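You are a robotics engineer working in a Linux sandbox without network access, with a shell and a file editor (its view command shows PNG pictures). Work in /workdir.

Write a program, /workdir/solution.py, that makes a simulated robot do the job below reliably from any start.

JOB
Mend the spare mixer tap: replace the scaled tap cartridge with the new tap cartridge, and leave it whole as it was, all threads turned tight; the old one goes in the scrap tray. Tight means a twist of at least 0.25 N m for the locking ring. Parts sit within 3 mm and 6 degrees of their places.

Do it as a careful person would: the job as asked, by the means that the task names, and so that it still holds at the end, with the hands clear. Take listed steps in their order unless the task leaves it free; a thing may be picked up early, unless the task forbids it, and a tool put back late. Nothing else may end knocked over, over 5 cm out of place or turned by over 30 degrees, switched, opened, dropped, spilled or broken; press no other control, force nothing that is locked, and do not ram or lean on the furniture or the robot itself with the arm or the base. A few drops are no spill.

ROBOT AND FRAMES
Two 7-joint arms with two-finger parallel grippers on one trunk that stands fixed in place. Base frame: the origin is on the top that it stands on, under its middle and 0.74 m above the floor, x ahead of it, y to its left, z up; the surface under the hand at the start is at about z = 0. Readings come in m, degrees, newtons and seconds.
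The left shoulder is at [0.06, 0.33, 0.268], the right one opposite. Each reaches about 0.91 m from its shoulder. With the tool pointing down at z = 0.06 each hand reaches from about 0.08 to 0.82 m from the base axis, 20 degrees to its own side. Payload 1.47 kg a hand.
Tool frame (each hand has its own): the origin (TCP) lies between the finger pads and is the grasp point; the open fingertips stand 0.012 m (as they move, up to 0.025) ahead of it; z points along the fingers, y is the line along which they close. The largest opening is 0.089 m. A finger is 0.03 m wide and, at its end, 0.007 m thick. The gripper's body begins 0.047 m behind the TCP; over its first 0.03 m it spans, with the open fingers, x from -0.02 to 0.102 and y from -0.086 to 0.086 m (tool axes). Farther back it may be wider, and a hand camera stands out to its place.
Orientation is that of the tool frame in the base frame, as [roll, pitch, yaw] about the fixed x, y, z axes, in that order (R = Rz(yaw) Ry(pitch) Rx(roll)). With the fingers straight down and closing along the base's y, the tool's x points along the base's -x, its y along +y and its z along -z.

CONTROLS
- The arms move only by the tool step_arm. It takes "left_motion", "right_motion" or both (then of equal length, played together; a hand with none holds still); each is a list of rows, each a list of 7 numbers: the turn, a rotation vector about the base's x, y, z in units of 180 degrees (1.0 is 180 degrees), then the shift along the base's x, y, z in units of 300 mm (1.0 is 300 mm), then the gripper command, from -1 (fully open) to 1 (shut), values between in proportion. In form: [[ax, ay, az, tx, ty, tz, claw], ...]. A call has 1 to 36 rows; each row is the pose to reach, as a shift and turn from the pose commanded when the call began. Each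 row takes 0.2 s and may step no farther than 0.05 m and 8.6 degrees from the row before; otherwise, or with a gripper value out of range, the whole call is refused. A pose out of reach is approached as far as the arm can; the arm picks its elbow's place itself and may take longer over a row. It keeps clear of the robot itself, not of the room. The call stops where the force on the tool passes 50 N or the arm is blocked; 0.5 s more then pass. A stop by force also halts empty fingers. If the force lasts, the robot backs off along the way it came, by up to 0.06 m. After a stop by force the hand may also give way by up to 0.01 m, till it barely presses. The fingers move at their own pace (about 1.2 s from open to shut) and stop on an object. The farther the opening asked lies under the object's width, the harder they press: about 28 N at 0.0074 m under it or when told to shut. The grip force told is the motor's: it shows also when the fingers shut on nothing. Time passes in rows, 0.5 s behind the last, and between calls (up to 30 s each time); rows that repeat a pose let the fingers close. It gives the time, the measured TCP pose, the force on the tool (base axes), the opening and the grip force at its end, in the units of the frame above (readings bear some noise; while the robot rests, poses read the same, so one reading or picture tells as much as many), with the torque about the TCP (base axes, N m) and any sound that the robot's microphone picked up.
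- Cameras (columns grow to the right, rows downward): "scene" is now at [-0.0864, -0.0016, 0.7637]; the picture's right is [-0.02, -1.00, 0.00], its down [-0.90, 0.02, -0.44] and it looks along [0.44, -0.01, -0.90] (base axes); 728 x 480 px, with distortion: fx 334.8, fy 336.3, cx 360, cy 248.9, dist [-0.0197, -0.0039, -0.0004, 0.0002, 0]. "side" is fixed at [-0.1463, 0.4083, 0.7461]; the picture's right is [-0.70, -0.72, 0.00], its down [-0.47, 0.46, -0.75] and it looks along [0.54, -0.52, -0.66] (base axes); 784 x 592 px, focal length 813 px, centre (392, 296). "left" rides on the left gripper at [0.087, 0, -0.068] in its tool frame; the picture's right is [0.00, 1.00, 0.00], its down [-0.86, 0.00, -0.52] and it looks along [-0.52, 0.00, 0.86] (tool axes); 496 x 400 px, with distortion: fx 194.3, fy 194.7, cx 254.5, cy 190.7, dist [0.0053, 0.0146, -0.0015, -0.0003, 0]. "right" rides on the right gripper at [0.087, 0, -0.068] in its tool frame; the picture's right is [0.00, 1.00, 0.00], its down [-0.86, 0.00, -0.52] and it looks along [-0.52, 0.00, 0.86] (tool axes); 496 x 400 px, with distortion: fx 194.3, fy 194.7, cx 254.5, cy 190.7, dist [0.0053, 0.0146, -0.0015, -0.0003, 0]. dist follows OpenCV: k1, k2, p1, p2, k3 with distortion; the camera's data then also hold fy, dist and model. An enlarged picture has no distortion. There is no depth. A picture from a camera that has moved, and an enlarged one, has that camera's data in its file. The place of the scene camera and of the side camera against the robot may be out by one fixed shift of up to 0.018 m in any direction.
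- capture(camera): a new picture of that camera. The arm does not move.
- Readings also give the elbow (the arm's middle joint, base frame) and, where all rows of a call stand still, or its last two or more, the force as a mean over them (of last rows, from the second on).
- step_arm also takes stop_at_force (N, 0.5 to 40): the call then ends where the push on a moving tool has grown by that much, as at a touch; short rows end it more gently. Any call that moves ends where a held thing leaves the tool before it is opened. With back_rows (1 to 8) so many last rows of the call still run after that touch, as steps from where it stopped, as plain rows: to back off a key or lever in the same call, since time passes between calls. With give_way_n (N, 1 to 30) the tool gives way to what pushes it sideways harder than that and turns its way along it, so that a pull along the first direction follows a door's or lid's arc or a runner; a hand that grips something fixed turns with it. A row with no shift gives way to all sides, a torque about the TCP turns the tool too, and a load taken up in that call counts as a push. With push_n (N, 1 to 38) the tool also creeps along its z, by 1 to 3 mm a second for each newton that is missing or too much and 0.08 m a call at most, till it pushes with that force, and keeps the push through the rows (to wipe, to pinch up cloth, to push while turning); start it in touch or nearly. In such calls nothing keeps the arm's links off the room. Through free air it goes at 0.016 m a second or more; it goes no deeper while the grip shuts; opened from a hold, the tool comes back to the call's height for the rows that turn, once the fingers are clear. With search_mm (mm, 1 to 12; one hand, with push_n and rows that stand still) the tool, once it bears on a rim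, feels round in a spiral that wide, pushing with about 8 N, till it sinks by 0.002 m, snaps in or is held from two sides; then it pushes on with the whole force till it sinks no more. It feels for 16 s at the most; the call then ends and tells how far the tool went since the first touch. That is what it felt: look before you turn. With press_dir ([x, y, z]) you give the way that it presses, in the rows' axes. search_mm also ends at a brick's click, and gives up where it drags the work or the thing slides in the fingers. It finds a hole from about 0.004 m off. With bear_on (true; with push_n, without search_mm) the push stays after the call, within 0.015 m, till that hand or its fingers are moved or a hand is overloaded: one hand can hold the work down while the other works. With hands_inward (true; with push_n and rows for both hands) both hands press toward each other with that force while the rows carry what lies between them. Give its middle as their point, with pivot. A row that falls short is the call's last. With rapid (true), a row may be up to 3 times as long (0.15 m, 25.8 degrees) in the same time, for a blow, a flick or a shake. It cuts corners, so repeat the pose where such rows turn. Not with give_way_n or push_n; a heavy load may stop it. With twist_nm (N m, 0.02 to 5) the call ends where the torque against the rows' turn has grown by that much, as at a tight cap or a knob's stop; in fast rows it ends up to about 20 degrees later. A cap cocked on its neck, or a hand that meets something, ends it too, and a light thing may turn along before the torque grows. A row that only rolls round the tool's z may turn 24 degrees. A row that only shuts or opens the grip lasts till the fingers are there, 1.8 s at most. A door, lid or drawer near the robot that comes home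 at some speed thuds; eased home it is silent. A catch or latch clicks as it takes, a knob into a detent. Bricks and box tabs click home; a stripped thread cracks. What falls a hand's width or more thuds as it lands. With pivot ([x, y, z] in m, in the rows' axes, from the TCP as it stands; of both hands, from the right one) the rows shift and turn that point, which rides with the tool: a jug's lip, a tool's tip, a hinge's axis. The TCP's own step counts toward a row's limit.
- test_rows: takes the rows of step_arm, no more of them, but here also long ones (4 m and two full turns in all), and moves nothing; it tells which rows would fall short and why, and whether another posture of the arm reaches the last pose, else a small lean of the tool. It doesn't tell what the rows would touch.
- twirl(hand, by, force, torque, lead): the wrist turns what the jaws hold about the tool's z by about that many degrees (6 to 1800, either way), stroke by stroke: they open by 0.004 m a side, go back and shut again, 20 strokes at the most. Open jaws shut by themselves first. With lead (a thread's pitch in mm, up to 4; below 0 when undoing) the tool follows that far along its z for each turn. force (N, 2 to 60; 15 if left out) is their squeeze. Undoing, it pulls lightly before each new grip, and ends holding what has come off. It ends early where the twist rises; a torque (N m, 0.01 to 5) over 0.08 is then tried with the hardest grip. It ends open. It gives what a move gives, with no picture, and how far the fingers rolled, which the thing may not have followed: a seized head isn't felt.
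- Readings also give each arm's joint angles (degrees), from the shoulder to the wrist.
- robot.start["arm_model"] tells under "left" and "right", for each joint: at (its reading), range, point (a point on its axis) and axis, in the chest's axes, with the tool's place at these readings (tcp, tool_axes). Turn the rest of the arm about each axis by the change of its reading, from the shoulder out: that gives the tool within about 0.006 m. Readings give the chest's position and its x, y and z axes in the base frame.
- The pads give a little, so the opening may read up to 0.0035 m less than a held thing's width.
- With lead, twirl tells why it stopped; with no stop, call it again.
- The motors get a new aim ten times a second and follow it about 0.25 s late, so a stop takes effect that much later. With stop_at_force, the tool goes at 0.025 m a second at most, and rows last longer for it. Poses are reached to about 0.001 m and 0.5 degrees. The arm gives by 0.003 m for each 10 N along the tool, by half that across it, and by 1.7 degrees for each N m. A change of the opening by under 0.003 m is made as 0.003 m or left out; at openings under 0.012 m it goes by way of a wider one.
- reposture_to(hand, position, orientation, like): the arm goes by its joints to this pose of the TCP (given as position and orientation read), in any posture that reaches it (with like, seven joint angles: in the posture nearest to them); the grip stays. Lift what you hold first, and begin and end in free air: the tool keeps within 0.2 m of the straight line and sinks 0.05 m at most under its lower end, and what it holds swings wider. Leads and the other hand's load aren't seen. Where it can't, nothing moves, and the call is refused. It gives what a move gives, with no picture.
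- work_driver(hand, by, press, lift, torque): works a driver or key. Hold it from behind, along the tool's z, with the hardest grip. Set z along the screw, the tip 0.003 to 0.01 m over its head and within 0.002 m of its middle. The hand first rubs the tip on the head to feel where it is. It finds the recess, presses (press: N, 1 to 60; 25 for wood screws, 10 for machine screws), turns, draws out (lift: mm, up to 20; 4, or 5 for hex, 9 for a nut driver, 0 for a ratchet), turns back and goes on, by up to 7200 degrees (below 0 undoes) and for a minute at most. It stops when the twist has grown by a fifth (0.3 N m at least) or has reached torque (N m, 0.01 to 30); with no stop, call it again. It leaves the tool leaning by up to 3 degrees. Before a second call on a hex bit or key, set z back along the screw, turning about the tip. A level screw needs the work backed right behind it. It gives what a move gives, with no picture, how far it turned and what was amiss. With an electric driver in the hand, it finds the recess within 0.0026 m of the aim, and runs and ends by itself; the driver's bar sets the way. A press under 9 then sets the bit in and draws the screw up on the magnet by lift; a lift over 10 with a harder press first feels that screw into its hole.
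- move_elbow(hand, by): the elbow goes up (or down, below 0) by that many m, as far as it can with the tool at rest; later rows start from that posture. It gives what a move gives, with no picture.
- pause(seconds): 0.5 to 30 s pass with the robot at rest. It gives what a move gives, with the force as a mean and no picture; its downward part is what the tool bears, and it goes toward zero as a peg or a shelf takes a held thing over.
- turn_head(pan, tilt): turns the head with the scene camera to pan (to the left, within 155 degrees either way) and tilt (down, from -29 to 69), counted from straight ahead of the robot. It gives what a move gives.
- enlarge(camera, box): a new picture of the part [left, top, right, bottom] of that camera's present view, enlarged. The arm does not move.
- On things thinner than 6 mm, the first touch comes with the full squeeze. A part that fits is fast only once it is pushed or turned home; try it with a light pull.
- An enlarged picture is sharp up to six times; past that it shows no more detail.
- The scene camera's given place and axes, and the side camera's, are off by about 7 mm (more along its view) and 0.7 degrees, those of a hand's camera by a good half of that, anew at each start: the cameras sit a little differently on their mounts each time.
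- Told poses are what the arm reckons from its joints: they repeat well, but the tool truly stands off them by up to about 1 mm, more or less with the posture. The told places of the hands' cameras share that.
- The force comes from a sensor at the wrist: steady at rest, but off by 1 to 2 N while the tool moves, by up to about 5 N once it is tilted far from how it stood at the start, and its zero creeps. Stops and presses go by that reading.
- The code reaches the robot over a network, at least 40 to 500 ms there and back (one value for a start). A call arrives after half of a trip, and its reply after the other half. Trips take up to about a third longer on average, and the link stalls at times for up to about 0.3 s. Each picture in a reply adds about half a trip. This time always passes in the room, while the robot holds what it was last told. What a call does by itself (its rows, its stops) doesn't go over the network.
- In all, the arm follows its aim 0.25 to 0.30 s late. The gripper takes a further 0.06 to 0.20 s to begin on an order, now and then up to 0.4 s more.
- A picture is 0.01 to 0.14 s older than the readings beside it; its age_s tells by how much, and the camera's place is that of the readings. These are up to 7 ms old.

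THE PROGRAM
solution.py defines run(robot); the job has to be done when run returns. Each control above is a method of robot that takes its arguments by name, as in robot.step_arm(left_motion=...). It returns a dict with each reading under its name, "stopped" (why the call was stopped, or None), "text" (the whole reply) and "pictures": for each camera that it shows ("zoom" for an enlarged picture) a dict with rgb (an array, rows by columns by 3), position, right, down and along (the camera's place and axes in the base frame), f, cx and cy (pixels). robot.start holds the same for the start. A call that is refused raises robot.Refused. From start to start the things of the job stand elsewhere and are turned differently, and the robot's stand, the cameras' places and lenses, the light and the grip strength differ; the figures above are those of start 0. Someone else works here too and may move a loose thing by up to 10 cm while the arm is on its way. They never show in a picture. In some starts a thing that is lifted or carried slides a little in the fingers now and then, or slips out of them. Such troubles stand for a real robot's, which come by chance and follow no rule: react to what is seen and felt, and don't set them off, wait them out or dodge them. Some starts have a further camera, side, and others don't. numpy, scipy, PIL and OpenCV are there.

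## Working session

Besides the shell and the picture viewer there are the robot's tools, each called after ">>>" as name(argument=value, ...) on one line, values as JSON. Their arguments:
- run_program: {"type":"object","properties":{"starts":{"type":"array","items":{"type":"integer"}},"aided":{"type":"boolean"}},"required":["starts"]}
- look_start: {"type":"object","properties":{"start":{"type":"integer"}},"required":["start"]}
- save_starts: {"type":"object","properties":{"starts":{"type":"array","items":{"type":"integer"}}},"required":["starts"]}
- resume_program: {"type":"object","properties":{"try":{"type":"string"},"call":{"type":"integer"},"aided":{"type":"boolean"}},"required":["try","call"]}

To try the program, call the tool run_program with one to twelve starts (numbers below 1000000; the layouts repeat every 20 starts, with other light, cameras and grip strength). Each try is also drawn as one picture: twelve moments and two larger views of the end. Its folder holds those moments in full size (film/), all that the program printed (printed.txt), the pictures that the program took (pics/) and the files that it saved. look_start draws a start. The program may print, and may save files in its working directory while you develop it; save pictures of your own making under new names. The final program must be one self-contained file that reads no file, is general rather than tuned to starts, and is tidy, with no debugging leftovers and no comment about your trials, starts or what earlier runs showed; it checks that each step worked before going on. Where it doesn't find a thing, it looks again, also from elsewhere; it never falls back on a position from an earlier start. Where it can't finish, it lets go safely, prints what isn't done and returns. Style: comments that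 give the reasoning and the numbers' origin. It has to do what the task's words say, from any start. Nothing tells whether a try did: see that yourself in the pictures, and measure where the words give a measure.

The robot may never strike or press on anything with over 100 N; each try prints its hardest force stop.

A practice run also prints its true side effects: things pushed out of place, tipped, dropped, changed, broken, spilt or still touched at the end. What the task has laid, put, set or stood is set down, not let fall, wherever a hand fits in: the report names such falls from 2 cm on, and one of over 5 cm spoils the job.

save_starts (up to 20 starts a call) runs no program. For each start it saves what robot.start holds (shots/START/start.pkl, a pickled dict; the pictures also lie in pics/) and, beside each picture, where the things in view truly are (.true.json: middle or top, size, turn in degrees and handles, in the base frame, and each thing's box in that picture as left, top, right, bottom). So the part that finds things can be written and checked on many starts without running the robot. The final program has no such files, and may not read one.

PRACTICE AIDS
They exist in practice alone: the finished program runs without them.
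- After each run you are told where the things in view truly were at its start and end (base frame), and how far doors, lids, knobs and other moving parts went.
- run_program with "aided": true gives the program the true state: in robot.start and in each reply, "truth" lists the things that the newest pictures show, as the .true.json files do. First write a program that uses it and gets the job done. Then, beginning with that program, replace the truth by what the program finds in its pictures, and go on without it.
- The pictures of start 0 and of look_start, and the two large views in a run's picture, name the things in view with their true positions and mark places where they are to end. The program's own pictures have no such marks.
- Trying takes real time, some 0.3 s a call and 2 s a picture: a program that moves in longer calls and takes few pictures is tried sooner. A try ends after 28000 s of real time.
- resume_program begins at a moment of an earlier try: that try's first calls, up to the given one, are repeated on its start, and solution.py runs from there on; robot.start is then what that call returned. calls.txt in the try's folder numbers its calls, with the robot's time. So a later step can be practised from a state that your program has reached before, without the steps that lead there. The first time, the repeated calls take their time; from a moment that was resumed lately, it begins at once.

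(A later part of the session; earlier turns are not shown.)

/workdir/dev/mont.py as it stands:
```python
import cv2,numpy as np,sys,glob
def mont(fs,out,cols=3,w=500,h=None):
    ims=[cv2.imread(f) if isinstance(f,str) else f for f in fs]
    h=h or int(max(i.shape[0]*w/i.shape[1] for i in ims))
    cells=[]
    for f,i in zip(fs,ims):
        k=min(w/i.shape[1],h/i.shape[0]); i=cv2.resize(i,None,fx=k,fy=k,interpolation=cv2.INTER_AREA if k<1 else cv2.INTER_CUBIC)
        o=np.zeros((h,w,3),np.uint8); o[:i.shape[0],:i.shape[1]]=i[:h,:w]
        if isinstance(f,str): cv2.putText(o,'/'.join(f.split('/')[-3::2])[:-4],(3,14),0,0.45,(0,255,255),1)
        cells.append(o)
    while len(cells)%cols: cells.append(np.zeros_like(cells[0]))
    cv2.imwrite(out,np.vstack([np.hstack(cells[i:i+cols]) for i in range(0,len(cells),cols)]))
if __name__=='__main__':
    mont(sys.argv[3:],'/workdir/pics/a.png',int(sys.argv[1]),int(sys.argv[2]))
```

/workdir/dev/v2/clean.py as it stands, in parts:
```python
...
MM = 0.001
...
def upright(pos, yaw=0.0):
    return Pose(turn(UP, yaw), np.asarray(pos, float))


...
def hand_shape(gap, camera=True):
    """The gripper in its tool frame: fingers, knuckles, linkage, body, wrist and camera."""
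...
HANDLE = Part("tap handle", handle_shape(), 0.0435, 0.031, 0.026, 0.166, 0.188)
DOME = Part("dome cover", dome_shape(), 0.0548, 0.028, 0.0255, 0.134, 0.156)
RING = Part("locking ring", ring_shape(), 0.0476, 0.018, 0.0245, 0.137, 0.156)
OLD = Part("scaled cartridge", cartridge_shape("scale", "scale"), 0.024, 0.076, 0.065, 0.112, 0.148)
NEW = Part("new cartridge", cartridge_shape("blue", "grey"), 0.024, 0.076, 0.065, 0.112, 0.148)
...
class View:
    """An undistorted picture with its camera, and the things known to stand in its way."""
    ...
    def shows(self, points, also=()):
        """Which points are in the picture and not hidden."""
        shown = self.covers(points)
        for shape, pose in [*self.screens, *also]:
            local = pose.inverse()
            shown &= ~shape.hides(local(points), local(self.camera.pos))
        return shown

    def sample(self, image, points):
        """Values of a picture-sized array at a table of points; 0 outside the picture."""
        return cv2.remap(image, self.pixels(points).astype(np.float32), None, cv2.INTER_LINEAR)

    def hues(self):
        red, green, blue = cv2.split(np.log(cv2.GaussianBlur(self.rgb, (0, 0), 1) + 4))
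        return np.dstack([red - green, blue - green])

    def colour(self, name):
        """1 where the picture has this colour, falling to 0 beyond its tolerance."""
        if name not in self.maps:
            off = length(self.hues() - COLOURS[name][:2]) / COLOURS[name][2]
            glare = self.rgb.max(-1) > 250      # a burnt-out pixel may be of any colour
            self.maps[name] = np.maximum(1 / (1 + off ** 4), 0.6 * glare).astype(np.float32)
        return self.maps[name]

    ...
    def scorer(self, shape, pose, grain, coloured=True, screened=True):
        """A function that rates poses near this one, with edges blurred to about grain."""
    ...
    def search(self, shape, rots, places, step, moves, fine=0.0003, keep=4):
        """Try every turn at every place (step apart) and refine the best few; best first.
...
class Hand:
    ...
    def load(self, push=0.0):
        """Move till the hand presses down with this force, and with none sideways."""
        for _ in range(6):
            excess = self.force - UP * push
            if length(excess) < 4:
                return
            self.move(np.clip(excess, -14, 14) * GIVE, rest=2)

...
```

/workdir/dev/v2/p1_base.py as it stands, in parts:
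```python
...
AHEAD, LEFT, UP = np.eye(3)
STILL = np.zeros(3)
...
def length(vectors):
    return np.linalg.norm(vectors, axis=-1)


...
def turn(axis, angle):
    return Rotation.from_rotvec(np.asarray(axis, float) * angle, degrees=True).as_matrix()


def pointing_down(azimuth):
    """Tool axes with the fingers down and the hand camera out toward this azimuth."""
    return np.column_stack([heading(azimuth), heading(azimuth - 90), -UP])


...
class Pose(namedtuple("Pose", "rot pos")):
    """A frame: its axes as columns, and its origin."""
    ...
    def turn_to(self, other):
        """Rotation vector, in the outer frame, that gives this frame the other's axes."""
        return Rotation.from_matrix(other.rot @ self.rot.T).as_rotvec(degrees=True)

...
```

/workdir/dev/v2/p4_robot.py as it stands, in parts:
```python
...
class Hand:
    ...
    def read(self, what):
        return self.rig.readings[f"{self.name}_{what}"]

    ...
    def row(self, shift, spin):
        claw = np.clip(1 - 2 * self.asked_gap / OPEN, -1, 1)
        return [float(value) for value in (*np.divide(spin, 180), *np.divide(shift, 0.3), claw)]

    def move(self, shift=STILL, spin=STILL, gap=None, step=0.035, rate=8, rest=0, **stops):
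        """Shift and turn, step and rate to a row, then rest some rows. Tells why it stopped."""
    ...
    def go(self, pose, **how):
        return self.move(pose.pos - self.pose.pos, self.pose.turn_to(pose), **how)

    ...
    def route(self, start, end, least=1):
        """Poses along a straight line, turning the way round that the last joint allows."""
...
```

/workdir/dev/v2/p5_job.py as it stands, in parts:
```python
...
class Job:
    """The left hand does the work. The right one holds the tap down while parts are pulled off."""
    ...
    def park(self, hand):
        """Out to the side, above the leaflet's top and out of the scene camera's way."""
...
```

```bash
cd /workdir && grep -n -B7 -A3 'does not sit' runs/023_start26/log.txt | sed 's/ q=.*//' | cut -c1-130; sed -n '/199 unscrew/,/202 regroup/p;/237 unscrew/,/241 set_down/p' runs/023_start26/log.txt | sed 's/ q=.*//' | cut -c1-130;  grep -B9 -A1 'missed the lock' runs/023_start26/log.txt | sed 's/ q=.*//' | cut -c1-130; k=$(grep -B1 'does not sit' runs/023_start26/log.txt | grep -o 'v0[0-9]*'); python3 dev/mont.py 4 390 runs/023_start26/$k.jpg runs/023_start26/v0166.jpg runs/023_start26/v0219.jpg runs/023_start26/v0242.jpg
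```

```text
227-    . 145 l (406.5,119.4,166.4|-151.2,0.3) F=[0.1, 0.2, 0.0] T=0.01 g=0.0479 t=241.8
228-    . 146 l (406.7,119.7,167.2|88.8,0.1) F=[0.2, 2.3, 0.5] T=0.01 g=0.0479 t=245.4
229-    . 147 l (406.7,119.6,170.0|88.8,0.2) F=[0.2, 2.5, -1.8] T=0.01 g=0.0479 t=246.6
230-  . 148 l (406.8,119.1,252.1|88.8,0.3) F=[0.0, 0.2, 0.2] T=-0.01 g=0.0467 t=248.5
231-  148 set_down([602],[602])
232-    148 measure_in_hand()
233-      ~ v0149 search <(406.6,118.3,227.2|148.7,0.4) s=0.07> 2nd 0.06 0.2s
234:      !! Mishap: the locking ring does not sit in the fingers as it should | at (406.8,119.1,252.1|88.8,0.3) gap 0.0467
235-149 regroup(locking ring)
236-  . 150 l (406.7,119.2,251.0|88.8,0.3) F=[-0.1, 0.3, -0.2] T=0.01 g=0.0 t=251.5
237-  . 151 l (406.7,119.2,251.0|88.8,0.3) F=[-0.1, 0.2, -0.3] T=0.01 g=0.0656 t=253.3
  199 unscrew(0.01257)
    . 200 l (405.9,118.3,174.6|88.6,0.2) F=[-2.3, 1.7, 0.9] T=0.00 g=0.0496 t=321.4
    . 201 l (407.1,118.3,177.3|88.5,0.2) F=[0.1, -0.2, -0.5] T=0.00 g=0.0496 t=322.6
  . 202 l (407.0,118.4,243.5|88.5,0.3) F=[-0.1, -0.1, 0.1] T=-0.01 g=0.0 t=324.6
  # 202 step_arm ['stopped in row 5 (left hand): the held thing left the tool; the commanded pose is now the measured one']
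  !! Mishap: the locking ring left the fingers | at (407.0,118.4,243.5|88.5,0.3) gap 0.0
202 regroup(locking ring)
  237 unscrew(0.01155)
    . 238 r (406.3,45.3,88.1|-120.7,50.2) F=[-1.0, -2.1, 5.5] T=0.07 g=0.0228 t=374.1
    . 239 l (407.0,118.6,173.4|88.6,0.1) F=[0.5, 0.0, 0.2] T=0.00 g=0.0491 t=380.7
    . 240 l (406.6,118.6,177.6|88.6,0.1) F=[0.4, -0.4, -0.9] T=-0.01 g=0.0491 t=382.0
  . 241 l (406.3,118.6,249.9|88.6,0.1) F=[0.0, -0.4, -0.7] T=-0.01 g=0.0491 t=383.6
  241 set_down([602],[602])
    363 choose([24],0.0656,Room)
      . 365 l (350.5,488.5,249.8|0.1,0.1) F=[0.3, 0.1, 0.6] T=0.00 g=0.0656 t=554.3
      -> (350.6,488.3,24.5|0.0,0.0)
    . 366 l (351.0,488.4,90.0|0.1,0.1) F=[0.1, 0.1, 0.9] T=0.00 g=0.0656 t=556.6
    366 measure_loose(locking ring,(350.6,488.3,0.0|60.0,0.0))
      ~ v0367 search <(350.8,488.3,0.0|60.0,0.0) s=0.73> 2nd 0.17 0.2s
      -> (350.8,488.3,0.0|60.0,0.0)
    . 368 l (350.9,487.7,24.4|0.1,0.1) F=[0.3, -0.2, 0.8] T=0.00 g=0.0656 t=560.4
    . 369 l (350.8,487.3,24.6|-0.3,0.1) F=[-0.4, 0.3, 0.0] T=-0.01 g=0.0 t=562.2
    !! Mishap: the fingers missed the locking ring | at (350.8,487.3,24.6|-0.3,0.1) gap 0.0
369 regroup(locking ring)
```

View /workdir/pics/a.png

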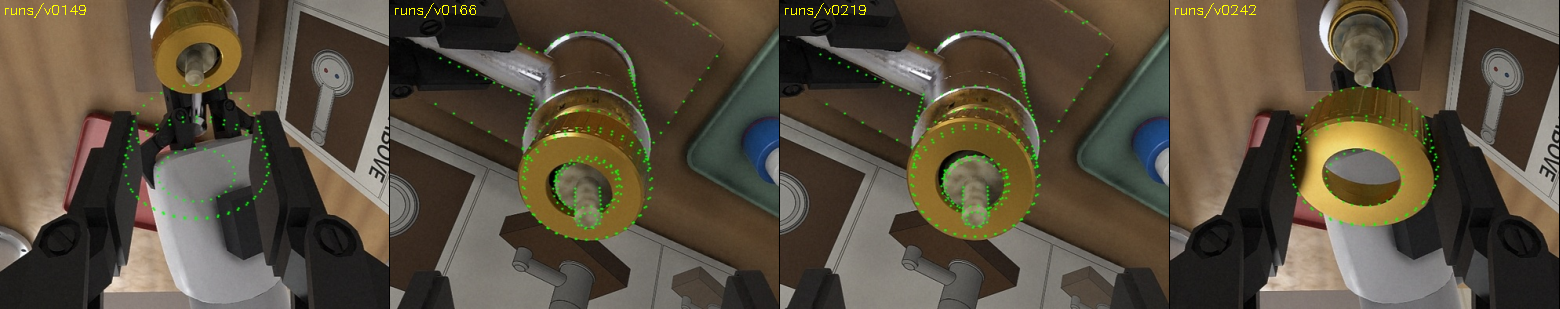

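```bash
cd /workdir/dev/v2 && cat p1_base.py p2_shapes.py p3_vision.py p4_robot.py p5_job.py > /workdir/solution.py && cat >> /workdir/solution.py <<'EOF'

def run(robot):
    job=Job(robot); L,R=job.left,job.right
    job.park(L); job.park(R)
    H=np.array([0.33,0,0.37])
    def test(h,poses):
        rows,last=[],STILL
        for pose in poses:
            spin=h.pose.turn_to(pose); o=spin*(1-360/max(length(spin),1e-6)); last=spin if length(spin-last)<length(o-last) else o
            rows.append(h.row(pose.pos-h.pose.pos,last))
        t=robot.test_rows(**{h.name+'_motion':rows})['text']
        return 'ok' if 'every row' in t else t[t.find('('):][:60]
    for h in (L,R):
        out=[]
        for az in range(-180,180,30):
            S=Pose(pointing_down(az),H+LEFT*0.12*h.side); G=Pose(turn(AHEAD,-90*h.side)@S.rot,H)
            M=Pose(turn(AHEAD,-45*h.side)@S.rot,S.pos)
            out.append((az,test(h,[*h.route(h.pose,S,6),M,Pose(G.rot,S.pos),G])))
        print(h.name,out)
    def tilt(h,az,back,gap):
        S=Pose(pointing_down(az),H+LEFT*back*h.side); G=Pose(turn(AHEAD,-90*h.side)@S.rot,S.pos)
        for w in h.route(h.pose,S): h.go(w,gap=gap)
        h.go(G); print(h.name,np.round(h.pose.pos,3),np.round(h.pose.rot[:,2],2),h.read('joint angles'))
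    tilt(L,0,0.012,0.055)
    tilt(R,-90,0.12,0.073)
    for b in (0.06,0.04,0.03,0.02,0.012,0.005):
        R.go(Pose(R.pose.rot,H-LEFT*b),step=0.005,stop_at_force=5); t=job.rig.readings['text']
        print(b,np.round(R.pose.pos,4),np.round(R.force,1),[l[:200] for l in t.split('\n') if 'reach' in l or 'stopped' in l or 'leant' in l])
    for g in (0.055,0.048):
        R.move(gap=g); L.move(gap=g); print(R.gap,L.gap,np.round(R.force,1),[l[:200] for l in job.rig.readings['text'].split('\n') if 'reach' in l or 'stopped' in l or 'leant' in l])
    robot.capture(camera='scene'); robot.capture(camera='left')
    R.go(Pose(R.pose.rot,H-LEFT*0.1)); print(np.round(R.pose.pos,4))
EOF
```

```text
(no output)
```

>>> run_program(starts=[0], aided=true)

```text
start 0: the program ran to its end; ended at 41 s after 46 calls; force stops 0; side effects: none; picture: runs/024_start0/film.png
truly, at the start (base frame, m): spare mixer tap middle [0.246, 0.057, 0.074], turned -90.0 degrees; new tap cartridge middle [0.339, 0.224, 0.042], turned -92.0 degrees; dome cover middle [0.246, 0.087, 0.148], turned -90.0 degrees; tap handle middle [0.246, 0.053, 0.182], turned -90.0 degrees; scrap tray top [0.278, -0.184, 0.004], turned -87.0 degrees; leaflet middle [0.548, 0.03, 0.133], turned -81.0 degrees; parts tray middle [0.286, 0.28, 0.006], turned -92.0 degrees; scrap tray middle [0.278, -0.184, 0.006], turned -87.0 degrees
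truly, at the end (base frame, m): spare mixer tap middle [0.246, 0.057, 0.074], turned -90.0 degrees; new tap cartridge middle [0.339, 0.224, 0.042], turned -92.0 degrees; dome cover middle [0.246, 0.087, 0.148], turned -90.0 degrees; tap handle middle [0.246, 0.053, 0.182], turned -90.0 degrees; scrap tray top [0.278, -0.184, 0.004], turned -87.0 degrees; leaflet middle [0.548, 0.03, 0.133], turned -81.0 degrees; scrap tray middle [0.278, -0.184, 0.006], turned -87.0 degrees
left [(-180, 'ok'), (-150, 'ok'), (-120, 'ok'), (-90, 'ok'), (-60, 'ok'), (-30, 'ok'), (0, 'ok'), (30, 'ok'), (60, 'ok'), (90, 'ok'), (120, 'ok'), (150, 'ok')]
right [(-180, 'ok'), (-150, 'ok'), (-120, 'ok'), (-90, 'ok'), (-60, 'ok'), (-30, 'ok'), (0, 'ok'), (30, 'ok'), (60, 'ok'), (90, 'ok'), (120, 'ok'), (150, 'ok')]
left [0.331 0.013 0.37 ] [ 0. -1.  0.] [38.5, -32.2, -16.6, 155.2, 97.4, 65.2, -37.5]
right [ 0.33  -0.12   0.371] [-0.  1.  0.] [-53.0, -41.1, 34.1, 157.0, 93.8, 123.3, 54.8]
0.06 [ 0.3297 -0.0595  0.3699] [ 0.7 -0.1  0.1] []
0.04 [ 0.33   -0.0404  0.3702] [0.8 0.2 0.5] []
0.03 [ 0.3303 -0.0295  0.3703] [0.9 0.1 0.3] []
0.02 [ 0.3293 -0.0202  0.3699] [0.8 0.1 0.2] []
0.012 [ 0.3307 -0.0123  0.3698] [0.7 0.  0.3] []
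0.005 [ 0.3295 -0.0046  0.3705] [0.6 0.3 0.5] []
0.0548 0.0548 [1.  0.1 0.3] []
0.048 0.048 [0.8 0.1 0.1] []
[ 0.3301 -0.1001  0.3699]
```

```bash
cd /workdir && python3 dev/mont.py 2 700 $(ls runs/024_start0/pics/*scene.png | tail -1) $(ls runs/024_start0/pics/*left.png | tail -1)
```

```text
(no output)
```

View /workdir/pics/a.png

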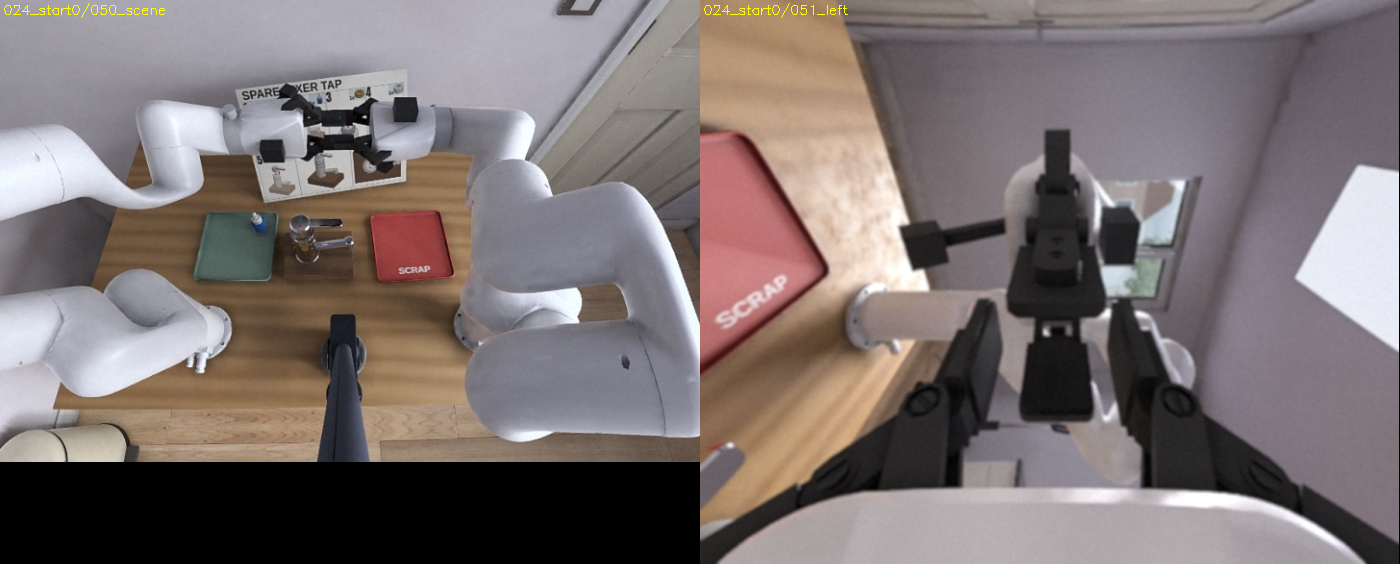

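```bash
cd /workdir && cat > /tmp/hue.py <<'EOF'
import re,glob,pickle
for p in ('p1_base','p2_shapes','p3_vision'): exec(open(f'/workdir/dev/v2/{p}.py').read())
P={p.name:p for p in (HANDLE,DOME,RING,OLD,NEW)}
D={}
for d in sorted(glob.glob('runs/02[123]_*')):
    cur=None
    L=open(d+'/log.txt').read().split('\n')
    for i,l in enumerate(L):
        m=re.search(r'(measure_on_tap|measure_loose|measure_in_hand)\(([a-z ]*)',l)
        t=re.match(r'\d+ (take_off|put_on|scrap)\((.*)\)',l)
        if t: part=P[t[2]]
        if m: cur=m[1]
        m=re.search(r'~ v(\d+) search <\(([-\d.]+),([-\d.]+),([-\d.]+)\|([-\d.]+),([-\d.]+)\) s=([\d.]+)',l)
        if m and cur and 'View' not in L[i+1]:
            k=m[1]; s=float(m[7]); c=pickle.load(open(f'{d}/raw{k}.pkl','rb')); im=cv2.imread(f'{d}/raw{k}.png')[:,:,::-1]
            v=View('left',im,c['f'],c['centre'],Pose(*c['camera']),[(hand_shape(c['gap'],False),Pose(*c['tool']))])
            pose=upright(np.array([float(m[j]) for j in (2,3,4)])*MM,float(m[5]))
            e=v.scorer(part.shape,pose,0.0003,coloured=False)(pose.rot,pose.pos[None])[0]
            if s>0.2:
              for j,(name,sp) in enumerate(part.shape.patches):
                sp=pose(sp); sp=sp[v.shows(sp,[(part.shape,pose)])]
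                if len(sp): D.setdefault((part.name,cur,j,name),[]).append((*np.median(v.sample(v.hues(),sp[None])[0],0),v.sample(v.colour(name),sp[None]).mean(),s,d[-2:]))
            cur=None
for k,v in sorted(D.items()):
    a=np.array([x[:4] for x in v]); print(f'{k[0][:9]} {k[1][8:]:8s}{k[2]} {k[3]:6s} n={len(a)} r {a[:,0].min():.2f} {np.median(a[:,0]):.2f} {a[:,0].max():.2f} b {a[:,1].min():.2f} {np.median(a[:,1]):.2f} {a[:,1].max():.2f} match {a[:,2].min():.2f} {np.median(a[:,2]):.2f} score {a[:,3].min():.2f} {np.median(a[:,3]):.2f}')
EOF
OMP_NUM_THREADS=1 python3 /tmp/hue.py
```

```text
dome cove in_hand 0 grey   n=71 r -0.01 0.05 0.15 b -0.12 -0.02 0.05 match 0.83 0.99 score 0.66 0.82
dome cove loose   0 grey   n=51 r -0.01 0.06 0.15 b -0.13 -0.02 0.05 match 0.64 0.99 score 0.25 0.96
dome cove on_tap  0 grey   n=44 r -0.00 0.06 0.16 b -0.11 -0.02 0.05 match 0.79 0.94 score 0.58 0.82
locking r in_hand 0 brass  n=90 r 0.06 0.25 0.38 b -1.00 -0.75 -0.48 match 0.37 0.74 score 0.42 0.64
locking r loose   0 brass  n=43 r 0.17 0.31 0.40 b -1.05 -0.90 -0.79 match 0.68 0.84 score 0.65 0.70
locking r on_tap  0 brass  n=66 r 0.12 0.27 0.39 b -1.01 -0.87 -0.49 match 0.54 0.73 score 0.29 0.61
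new cartr in_hand 0 blue   n=20 r -0.46 -0.40 -0.30 b 0.35 0.44 0.52 match 0.78 0.83 score 0.59 0.71
new cartr in_hand 1 grey   n=20 r 0.00 0.04 0.14 b -0.15 -0.05 0.02 match 0.72 0.99 score 0.59 0.71
new cartr loose   0 blue   n=21 r -0.51 -0.42 -0.33 b 0.31 0.41 0.50 match 0.82 0.91 score 0.68 0.76
new cartr loose   1 grey   n=21 r -0.01 0.03 0.12 b -0.13 -0.05 0.02 match 0.85 0.95 score 0.68 0.76
new cartr on_tap  0 blue   n=20 r -0.44 -0.36 -0.27 b 0.34 0.43 0.49 match 0.55 0.60 score 0.37 0.70
new cartr on_tap  1 grey   n=20 r -0.02 0.03 0.12 b -0.12 -0.04 0.02 match 0.86 0.95 score 0.37 0.70
scaled ca in_hand 0 scale  n=42 r 0.05 0.11 0.29 b -0.34 -0.20 -0.08 match 0.27 0.67 score 0.37 0.58
scaled ca in_hand 1 scale  n=42 r 0.07 0.13 0.23 b -0.38 -0.26 -0.17 match 0.40 0.87 score 0.37 0.58
scaled ca loose   0 scale  n=21 r 0.03 0.10 0.18 b -0.29 -0.20 -0.11 match 0.34 0.65 score 0.47 0.67
scaled ca loose   1 scale  n=21 r 0.06 0.11 0.21 b -0.36 -0.26 -0.19 match 0.46 0.90 score 0.47 0.67
scaled ca on_tap  0 scale  n=23 r 0.06 0.10 0.18 b -0.31 -0.24 -0.15 match 0.25 0.40 score 0.21 0.48
scaled ca on_tap  1 scale  n=23 r 0.07 0.12 0.21 b -0.35 -0.26 -0.19 match 0.53 0.93 score 0.21 0.48
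tap handl in_hand 0 grey   n=69 r -0.01 0.06 0.15 b -0.15 -0.03 0.06 match 0.78 0.99 score 0.47 0.76
tap handl in_hand 1 blue   n=69 r -0.54 -0.16 0.02 b -0.02 0.29 0.55 match 0.17 0.66 score 0.47 0.76
tap handl in_hand 2 red    n=69 r 0.09 0.55 1.25 b -0.28 -0.06 0.04 match 0.09 0.70 score 0.47 0.76
tap handl loose   0 grey   n=44 r -0.02 0.05 0.16 b -0.11 -0.01 0.10 match 0.73 0.98 score 0.53 0.83
tap handl loose   1 blue   n=44 r -0.68 -0.45 -0.05 b 0.13 0.45 0.59 match 0.36 1.00 score 0.53 0.83
tap handl loose   2 red    n=44 r 0.23 1.08 1.37 b -0.29 -0.08 0.09 match 0.16 0.82 score 0.53 0.83
tap handl on_tap  0 grey   n=45 r -0.02 0.04 0.18 b -0.10 -0.01 0.09 match 0.77 0.98 score 0.40 0.84
tap handl on_tap  1 blue   n=45 r -0.69 -0.38 -0.05 b 0.16 0.45 0.61 match 0.37 0.98 score 0.40 0.84
tap handl on_tap  2 red    n=45 r 0.22 0.86 1.34 b -0.27 -0.07 0.11 match 0.15 0.76 score 0.40 0.84
```

```bash
cd /workdir; ls; ls dev dev/v2; wc -l dev/v2/*.py; cat dev/v2/build.sh; cat dev/v2/p1_base.py dev/v2/p2_shapes.py
```

```text
dev
pics
runs
shots
solution.py
start0
dev:
data.py
holdgeo.py
kin.py
lib0.py
mont.py
ov.py
prof.py
v1
v2

dev/v2:
build.sh
clean.py
ed.py
harness.py
p1_base.py
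p2_shapes.py
p3_vision.py
p4_robot.py
p5_job.py
rep.sh
t.py
  1480 dev/v2/clean.py
     3 dev/v2/ed.py
    77 dev/v2/harness.py
    92 dev/v2/p1_base.py
   230 dev/v2/p2_shapes.py
   143 dev/v2/p3_vision.py
   211 dev/v2/p4_robot.py
   804 dev/v2/p5_job.py
    34 dev/v2/t.py
  3074 total
#!/bin/bash
# build.sh [dev]
cd /workdir/dev/v2; cat p1_base.py p2_shapes.py p3_vision.py p4_robot.py p5_job.py > /workdir/dev/v2/clean.py
if [ "$1" = dev ]; then cat clean.py harness.py > /workdir/solution.py; else cp clean.py /workdir/solution.py; fi
python3 -m pyflakes clean.py 2>/dev/null; python3 -c "import ast;ast.parse(open('/workdir/solution.py').read())"; wc -l clean.py
import functools
import itertools
from collections import namedtuple

import cv2
import numpy as np
from scipy import ndimage
from scipy.optimize import least_squares
from scipy.spatial.transform import Rotation

# ------------------------------------------------------------------ geometry
# Metres and degrees throughout; only the shapes are written in millimetres.

MM = 0.001
AHEAD, LEFT, UP = np.eye(3)
STILL = np.zeros(3)


def wrap(angle):
    return (angle + 180) % 360 - 180


def heading(azimuth):
    return np.array([np.cos(np.radians(azimuth)), np.sin(np.radians(azimuth)), 0])


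def bearing(vector):
    return float(np.degrees(np.arctan2(vector[1], vector[0])))


def length(vectors):
    return np.linalg.norm(vectors, axis=-1)


def at(xy, z):
    return np.array([xy[0], xy[1], z])


def turn(axis, angle):
    return Rotation.from_rotvec(np.asarray(axis, float) * angle, degrees=True).as_matrix()


def pointing_down(azimuth):
    """Tool axes with the fingers down and the hand camera out toward this azimuth."""
    return np.column_stack([heading(azimuth), heading(azimuth - 90), -UP])


def yaws(start, stop, step):
    return [turn(UP, yaw) for yaw in np.arange(start, stop, step)]


def grid(centre, reach, step):
    """Level square of points round a centre."""
    line = np.arange(-round(reach / step), round(reach / step) + 1) * step
    return centre + np.stack(np.meshgrid(line, line, [0]), -1).reshape(-1, 3)


class Pose(namedtuple("Pose", "rot pos")):
    """A frame: its axes as columns, and its origin."""

    def __matmul__(self, other):
        return Pose(self.rot @ other.rot, self.rot @ other.pos + self.pos)

    def __call__(self, points):
        return points @ self.rot.T + self.pos

    def inverse(self):
        return Pose(self.rot.T, -self.pos @ self.rot)

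    def shifted(self, shift):
        return Pose(self.rot, self.pos + shift)

    def raised_to(self, height):
        return Pose(self.rot, at(self.pos, max(height, self.pos[2])))

    def turn_to(self, other):
        """Rotation vector, in the outer frame, that gives this frame the other's axes."""
        return Rotation.from_matrix(other.rot @ self.rot.T).as_rotvec(degrees=True)

    @property
    def yaw(self):
        return bearing(self.rot[:, 0])

    @property
    def tilt(self):
        """Angle between the z axis and straight up."""
        return float(np.degrees(np.arccos(np.clip(self.rot[2, 2], -1, 1))))


def upright(pos, yaw=0.0):
    return Pose(turn(UP, yaw), np.asarray(pos, float))


# -------------------------------------------------------------------- shapes

# Colours as (log red/green, log blue/green, tolerance), read off pictures of the
# things. Ratios of channels hardly change with the light.
COLOURS = {
    "green": (-0.16, -0.15, 0.14), "red": (0.90, -0.09, 0.45), "blue": (-0.55, 0.45, 0.50),
    "grey": (0.06, -0.04, 0.17), "brass": (0.27, -0.88, 0.30), "scale": (0.13, -0.24, 0.13),
}


def circle(r, z, y=0.0, count=12):
    """Points on a level circle."""
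    angle = np.arange(count) * 2 * np.pi / count
    return np.column_stack([r * np.cos(angle), y + r * np.sin(angle), np.full(count, z)])


class Shape:
    """A rigid thing as a camera sees it: edges, round walls and patches of colour."""

    def __init__(self):
        self.edges = []     # (points, tangents, weight): edges fixed on the thing
        self.rods = []      # (start, end, radius, weight): solid, with sides that show as edges
        self.boxes = []     # (low corner, high corner): solid
        self.patches = []   # (colour, points)

    def rim(self, r, z, weight=1.0, y=0.0):
        count = int(np.clip(2 * r, 10, 36))
        tangents = np.cross(UP, circle(1, 0, count=count))
        self.edges.append((circle(r, z, y, count) * MM, tangents, weight))
        return self

    def line(self, start, end, weight=1.0):
        along = np.subtract(end, start)
        points = start + np.linspace(0.06, 0.94, 14)[:, None] * along
        self.edges.append((points * MM, np.tile(along / length(along), (14, 1)), weight))
        return self

    def frame(self, corners, weight=1.0):
        for start, end in zip(corners, np.roll(corners, 1, axis=0)):
            self.line(start, end, weight)
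        return self

    def rod(self, start, end, r, weight=1.0):
        self.rods.append((np.multiply(start, MM), np.multiply(end, MM), r * MM, weight))
        return self

    def wall(self, r, bottom, top, weight=1.0):
        return self.rod((0, 0, bottom), (0, 0, top), r, weight)

    def box(self, low, high):
        self.boxes.append((np.multiply(low, MM), np.multiply(high, MM)))
        return self

    def patch(self, colour, points):
        self.patches.append((colour, np.reshape(points, (-1, 3)) * MM))
        return self

    def add(self, other, height):
        """Stack another shape on the same axis."""
        lift = UP * height
        self.edges += [(points + lift, tangents, weight) for points, tangents, weight in other.edges]
        self.rods += [(start + lift, end + lift, r, weight) for start, end, r, weight in other.rods]
        self.boxes += [(low + lift, high + lift) for low, high in other.boxes]
        self.patches += [(colour, points + lift) for colour, points in other.patches]
        return self

    @property
    def middle(self):
        points = np.vstack([edge[0] for edge in self.edges])
        return (points.min(0) + points.max(0)) / 2

    @property
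    def extent(self):
        return length(np.ptp(np.vstack([edge[0] for edge in self.edges]), axis=0))

    def skin(self, step):
        """Points on the surfaces of the solids, at most step apart."""
        def spread(low, high):
            return np.linspace(low, high, int(np.ceil(length(np.atleast_1d(high - low)) / step)) + 1)
        points = []
        for low, high in self.boxes:
            for face in range(3):
                lines = [[a, b] if k == face else spread(a, b) for k, (a, b) in enumerate(zip(low, high))]
                points.append(np.stack(np.meshgrid(*lines), -1).reshape(-1, 3))
        for start, end, r, _ in self.rods:
            axes = Rotation.align_vectors([end - start], [UP])[0].as_matrix()
            hoop = circle(1, 0, count=int(np.ceil(2 * np.pi * r / step)) + 3) @ axes.T
            points += [middle + hoop * r for middle in spread(start, end)]
            points += [middle + hoop * inner for middle in (start, end) for inner in spread(0.0, r)]
        return np.vstack(points)

    def outline(self, eye):
        """Edge points, their tangents and weights, with the rods' sides as seen from eye."""
        edges = list(self.edges)
        for start, end, r, weight in self.rods:
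            axis = (end - start) / length(end - start)
            toward = eye - start - axis * ((eye - start) @ axis)
            if weight and length(toward) > r:
                graze = np.degrees(np.arccos(r / length(toward)))
                count = int(np.clip(length(end - start) / 0.003, 4, 14))
                middle = start + np.linspace(0.1, 0.9, count)[:, None] * (end - start)
                for side in (graze, -graze):
                    out = turn(axis, side) @ toward * r / length(toward)
                    edges.append((middle + out, np.tile(axis, (count, 1)), weight))
        return (np.vstack([edge[0] for edge in edges]), np.vstack([edge[1] for edge in edges]),
                np.concatenate([np.full(len(edge[0]), edge[2]) for edge in edges]))

    def hides(self, points, eye):
        """Which points have a solid between them and the eye.

        Each ray is cut to the stretch that lies inside a solid. The solids are taken a
        little small, so that they do not hide their own edges.
        """
        shrink, rays = 0.2 * MM, eye - points + 1e-9
        stretches = []
        for low, high in self.boxes:
            cuts = np.sort([(low + shrink - points) / rays, (high - shrink - points) / rays], axis=0)
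            stretches.append((cuts[0].max(-1), cuts[1].min(-1)))
        for start, end, r, _ in self.rods:
            axis = (end - start) / length(end - start)
            ends = np.sort([(start - points) @ axis + shrink, (end - points) @ axis - shrink] / (rays @ axis), axis=0)
            out, across = np.cross(points - start, axis), np.cross(rays, axis)
            rate = (across ** 2).sum(-1)
            nearest = -(out * across).sum(-1) / rate
            half = np.sqrt(np.maximum(nearest ** 2 - ((out ** 2).sum(-1) - (r - shrink) ** 2) / rate, 0))
            stretches.append((np.maximum(nearest - half, ends[0]), np.minimum(nearest + half, ends[1])))
        first = 1.5 * MM / length(rays)
        return np.any([np.maximum(enter, first) < np.minimum(leave, 1) for enter, leave in stretches], axis=0)


def handle_shape():
    """x runs along the lever; the blue dot lies to its left."""
    shape = Shape().wall(22, 0, 27.4, 0.5).wall(18.6, 27, 31, 0).box((18, -10, 23), (89, 10, 30))
    shape.rim(22, 0, 0.3).rim(22, 27.4).rim(18.6, 31).rim(2.5, 31, 2, y=8).rim(2.5, 31, 2, y=-8)
    shape.line((22, 10, 30), (87, 10, 30.5)).line((22, -10, 30), (87, -10, 30.5))
    return shape.patch("grey", circle(14, 31)).patch("blue", (0, 8, 31)).patch("red", (0, -8, 31))


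def dome_shape():
    shape = Shape().wall(27.5, 0, 22.8, 0.5).wall(26, 22, 26, 0).wall(21, 25, 27.6, 0)
    shape.rim(27.5, 0, 0.3).rim(27.5, 22.8, 0.5).rim(26.1, 26).rim(13.1, 27.6, 1.5)
    return shape.patch("grey", circle(18, 28))


def ring_shape():
    shape = Shape().wall(24, 0, 16.5).wall(22, 16, 18, 0)
    shape.rim(24, 0).rim(24, 16.5, 0.5).rim(23.2, 17.6, 0.5).rim(12.6, 18)
    return shape.patch("brass", np.vstack([circle(18.5, 18), circle(24, 8)]))


def cartridge_shape(body, head):
    shape = Shape().wall(17.5, 0, 37).wall(12, 36, 52.5).wall(10, 52, 54, 0).wall(4.5, 53, 74.4)
    shape.rim(17.5, 0.5).rim(17.5, 6.2).rim(17.5, 37).rim(12, 37.5).rim(12, 52.5).rim(11, 54.2)
    shape.rim(4.5, 74.5, 2).rim(3, 76)
    shape.patch(body, np.vstack([circle(17.5, 25), circle(15, 38)]))
    return shape.patch(head, np.vstack([circle(8.5, 54), circle(12, 47)]))


def body_shape():
    """The bare tap on its block; x runs along the spout."""
    shape = Shape().box((-60, -60, 0), (120, 60, 36))
    for z, weight in ((36, 1.0), (0, 0.4)):
        shape.frame([(-60, -60, z), (120, -60, z), (120, 60, z), (-60, 60, z)], weight)
    shape.wall(27.5, 36, 132.3, 0.7).wall(20.6, 132, 146.8)
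    shape.rim(30, 41, 0.7).rim(27.5, 132.3).rim(20.6, 134).rim(20.6, 146.8).rim(18.5, 147.6)
    shape.rod((27, 0, 78), (100, 0, 94), 11.4).rod((108, 0, 80), (108, 0, 107), 12, 0)
    return shape.patch("brass", circle(20.6, 141))


def tray_shape(colour):
    shape = Shape().frame([(100, 100, 12), (100, -100, 12), (-100, -100, 12), (-100, 100, 12)])
    for low, high in ((-100, -93), (93, 100)):
        shape.box((low, -100, 0), (high, 100, 12)).box((-100, low, 0), (100, high, 12))
    return shape.patch(colour, grid(UP * 4, 80, 40))


def leaflet_shape():
    """A board that leans back along y from its foot edge, with its prop behind."""
    shape = Shape().frame([(-210, 0, 0), (210, 0, 0), (210, 135, 265), (-210, 135, 265)])
    for share in np.linspace(0.01, 1, 14):
        shape.box((-210, 135 * share, 265 * share - 20), (210, 193, 265 * share))
    return shape.patch("grey", [(x, 135 * s, 265 * s) for x in (-195, 0, 195) for s in (0.05, 0.5, 0.95)])


def posts_shape():
    """The robot's own posts: those of the two arms, and that of the head, which leans back."""
    shape = Shape().wall(45, 0, 60, 0).box((0, -25, 0), (90, 25, 60)).rod((0, 0, 60), (-150, 0, 500), 25, 0)
    return shape.rod((60, 330, 0), (60, 330, 340), 70, 0).rod((60, -330, 0), (60, -330, 340), 70, 0)


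def fingertips(gap):
    """How far the fingertips stand ahead of the TCP: they swing forward as they close."""
    return np.interp(gap, [0.024, 0.043, 0.055, 0.073, 0.089], [24.6, 23.4, 21.7, 17.5, 12]) * MM


def hand_shape(gap, camera=True):
    """The gripper in its tool frame: fingers, knuckles, linkage, body, wrist and camera."""
    half, tip = gap / 2 / MM, fingertips(gap) / MM
    shape = Shape()
    for side in (1, -1):
        for width, outer, back, front in ((15, 9, -20, tip), (15, 14, -20, tip - 18), (18, 30, -42, tip - 38)):
            low, high = sorted([side * half, side * (half + outer)])
            shape.box((-width, low, back), (width, high, front))
    shape.box((-20, -52 - 0.78 * half, -85), (20, 52 + 0.78 * half, -45)).box((-20, -49, -85), (35, 49, -47))
    shape.box((-35, -49, -160), (35, 49, -85)).box((-54, -16, -115), (-30, 16, -78)).wall(48, -300, -160, 0)
    return shape.box((0, -20, -97), (107, 20, -63)) if camera else shape


def tap_shape(parts):
    shape = body_shape()
    for part in parts:
        shape.add(part.shape, part.seat)
    return shape


# width   the finger gap when the part is gripped
# grip    height of the TCP over the part's bottom; the fingertips stay 2 to 4 mm clear of the
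#         table, or of the cartridge's shoulder
# seat    height of the part's bottom on the whole tap
# entry   height of its bottom when it can first touch the tap on its way down
Part = namedtuple("Part", "name shape width height grip seat entry")
HANDLE = Part("tap handle", handle_shape(), 0.0435, 0.031, 0.026, 0.166, 0.188)
DOME = Part("dome cover", dome_shape(), 0.0548, 0.028, 0.0255, 0.134, 0.156)
RING = Part("locking ring", ring_shape(), 0.0476, 0.018, 0.0245, 0.137, 0.156)
OLD = Part("scaled cartridge", cartridge_shape("scale", "scale"), 0.024, 0.076, 0.065, 0.112, 0.148)
NEW = Part("new cartridge", cartridge_shape("blue", "grey"), 0.024, 0.076, 0.065, 0.112, 0.148)
PARTS_TRAY, SCRAP_TRAY = tray_shape("green"), tray_shape("red")
LEAFLET, POSTS = leaflet_shape(), posts_shape()
```

```bash
cd /workdir; cat dev/v2/p3_vision.py
```

```text
# -------------------------------------------------------------------- vision
# A thing is found by laying its shape over a picture: the score is high where the picture has
# edges along the shape's edges and the right colours on its patches. A true match scores 0.4
# to 1, chance stays under 0.3.

Match = namedtuple("Match", "pose score")
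NO_MATCH = Match(None, 0.0)


def sliding(by, yaw=0.0, rise=0.0):
    """The moves, as (shift, turn), by which a standing thing's pose may be off."""
    moves = [(AHEAD * by, STILL), (LEFT * by, STILL)]
    return moves + [(STILL, UP * yaw)] * bool(yaw) + [(UP * rise, STILL)] * bool(rise)


class View:
    """An undistorted picture with its camera, and the things known to stand in its way."""

    def __init__(self, name, rgb, f, centre, camera, screens):
        self.name, self.rgb = name, rgb.astype(np.float32)
        self.f, self.centre, self.camera, self.screens = f, np.array(centre), camera, screens
        self.size = np.array(rgb.shape[1::-1])
        self.maps = {}

    def pixels(self, points):
        seen = self.camera.inverse()(points)
        return seen[..., :2] / np.maximum(seen[..., 2:], MM) * self.f + self.centre

    def covers(self, points):
        pixels = self.pixels(points)
        return ((pixels > 2) & (pixels < self.size - 3)).all(-1)

    def shows(self, points, also=()):
        """Which points are in the picture and not hidden."""
        shown = self.covers(points)
        for shape, pose in [*self.screens, *also]:
            local = pose.inverse()
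            shown &= ~shape.hides(local(points), local(self.camera.pos))
        return shown

    def sample(self, image, points):
        """Values of a picture-sized array at a table of points; 0 outside the picture."""
        return cv2.remap(image, self.pixels(points).astype(np.float32), None, cv2.INTER_LINEAR)

    def hues(self):
        red, green, blue = cv2.split(np.log(cv2.GaussianBlur(self.rgb, (0, 0), 1) + 4))
        return np.dstack([red - green, blue - green])

    def colour(self, name):
        """1 where the picture has this colour, falling to 0 beyond its tolerance."""
        if name not in self.maps:
            off = length(self.hues() - COLOURS[name][:2]) / COLOURS[name][2]
            glare = self.rgb.max(-1) > 250      # a burnt-out pixel may be of any colour
            self.maps[name] = np.maximum(1 / (1 + off ** 4), 0.6 * glare).astype(np.float32)
        return self.maps[name]

    def edges(self, blur):
        """Edge direction as a doubled angle, so that light-dark and dark-light count alike.

        Strength is taken against the neighbourhood, as chrome gives faint and glaring edges
        side by side. The floor of 0.04 keeps wood grain and picture noise from counting.
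        """
        blur = 2 ** (round(2 * np.log2(max(blur, 0.8))) / 2)
        if blur not in self.maps:
            image = cv2.GaussianBlur(np.log(self.rgb + 20), (0, 0), blur)
            image = 2 * image - image.mean(-1, keepdims=True)     # hue counts double
            dy, dx = (slope * blur for slope in np.gradient(image, axis=(0, 1)))
            xx, yy, xy = (dx * dx).sum(-1), (dy * dy).sum(-1), (dx * dy).sum(-1)
            level = 0.3 * (xx + yy) + 1.2 * cv2.GaussianBlur(xx + yy, (0, 0), 2 * blur) + 0.04 ** 2
            self.maps[blur] = np.dstack([(xx - yy) / level, 2 * xy / level]).astype(np.float32)
        return self.maps[blur]

    def scorer(self, shape, pose, grain, coloured=True, screened=True):
        """A function that rates poses near this one, with edges blurred to about grain."""
        eye = pose.inverse()(self.camera.pos)

        def shown(local):
            return ~shape.hides(local, eye) & (self.shows if screened else self.covers)(pose(local))
        points, tangents, weights = shape.outline(eye)
        kept = shown(points)
        # A few edges fit anywhere by chance, so a thing that is mostly out of sight cannot score high.
        weights = weights / max(weights[kept].sum(), 0.4 * weights[~shape.hides(points, eye)].sum(), 1)
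        points, tangents, weights = points[kept], tangents[kept], weights[kept]
        if len(points) < 25:
            return lambda rots, places: np.zeros(len(places))
        step = self.pixels(pose(points + tangents * MM)) - self.pixels(pose(points))
        angle = 2 * np.arctan2(step[:, 1], step[:, 0])
        wanted = -np.column_stack([np.cos(angle), np.sin(angle)]) * weights[:, None]
        depth = np.median(self.camera.inverse()(pose(points))[:, 2])
        edges = self.edges(grain * self.f / max(depth, 0.05))
        patches = [(self.colour(name), spots[shown(spots)]) for name, spots in shape.patches if coloured]

        def score(rots, places):
            def placed(local):
                return local @ np.swapaxes(rots, -1, -2) + places[:, None]
            fit = np.einsum("pnk,nk->p", self.sample(edges, placed(points)), wanted)
            hues = [self.sample(image, placed(spots)).mean(1) for image, spots in patches if len(spots)]
            return fit * (0.25 + 0.75 * np.mean(hues, 0)) if hues else fit
        return score

    def refine(self, shape, pose, moves, coarse, fine):
        """Best pose nearby: clouds of poses shrink round their best members, on ever sharper edges."""
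        random = np.random.default_rng(0)
        moves = np.array([np.r_[shift, spin] for shift, spin in moves], float)
        for grain, width in zip(np.geomspace(coarse, fine, 3), (1, 0.5, 0.25)):
            score = self.scorer(shape, pose, grain, coloured=False)
            middle, spread = np.zeros(len(moves)), np.eye(len(moves)) * width ** 2
            for _ in range(2 + len(moves)):
                cloud = random.multivariate_normal(middle, spread, 40 * len(moves))
                cloud[0] = middle
                rots = Rotation.from_rotvec((cloud @ moves)[:, 3:], degrees=True).as_matrix() @ pose.rot
                places = pose.pos + (cloud @ moves)[:, :3]
                best = np.argsort(-score(rots, places), kind="stable")[:len(cloud) // 8]
                off = cloud[best] - middle
                middle, spread = cloud[best].mean(0), 0.8 * off.T @ off / len(best) + 0.1 * spread
            pose = Pose(rots[best[0]], places[best[0]])
        return Match(pose, float(self.scorer(shape, pose, fine)(pose.rot, pose.pos[None])[0]))

    def search(self, shape, rots, places, step, moves, fine=0.0003, keep=4):
        """Try every turn at every place (step apart) and refine the best few; best first.

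        The outline changes with the line of sight, so it is drawn anew for each tile of places
        that spans some 15 degrees of the view.
        """
        places = places[self.covers(places + shape.middle @ rots[0].T)]
        if not len(places):
            return [NO_MATCH]
        span = max(0.09, 0.27 * length(places - self.camera.pos).min())
        tiles = np.unique((places - places.min(0)) // span, axis=0, return_inverse=True)[1].ravel()
        rated = np.zeros((len(rots), len(places)))
        for (row, rot), tile in itertools.product(enumerate(rots), np.unique(tiles)):
            some = places[tiles == tile]
            score = self.scorer(shape, Pose(rot, some.mean(0)), step / 2, screened=not tiles.any())
            rated[row, tiles == tile] = score(rot, some)
        found = []
        while len(found) < keep and rated.max() > 0:
            row, column = np.unravel_index(rated.argmax(), rated.shape)
            alike = np.einsum("rij,ij->r", rots, rots[row]) > 2.7      # within 30 degrees
            rated[np.ix_(alike, length(places - places[column]) < 2.5 * step)] = 0
            found.append(self.refine(shape, Pose(rots[row], places[column]), moves, max(step / 2, fine), fine))
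        return sorted(found, key=lambda match: -match.score) or [NO_MATCH]
```

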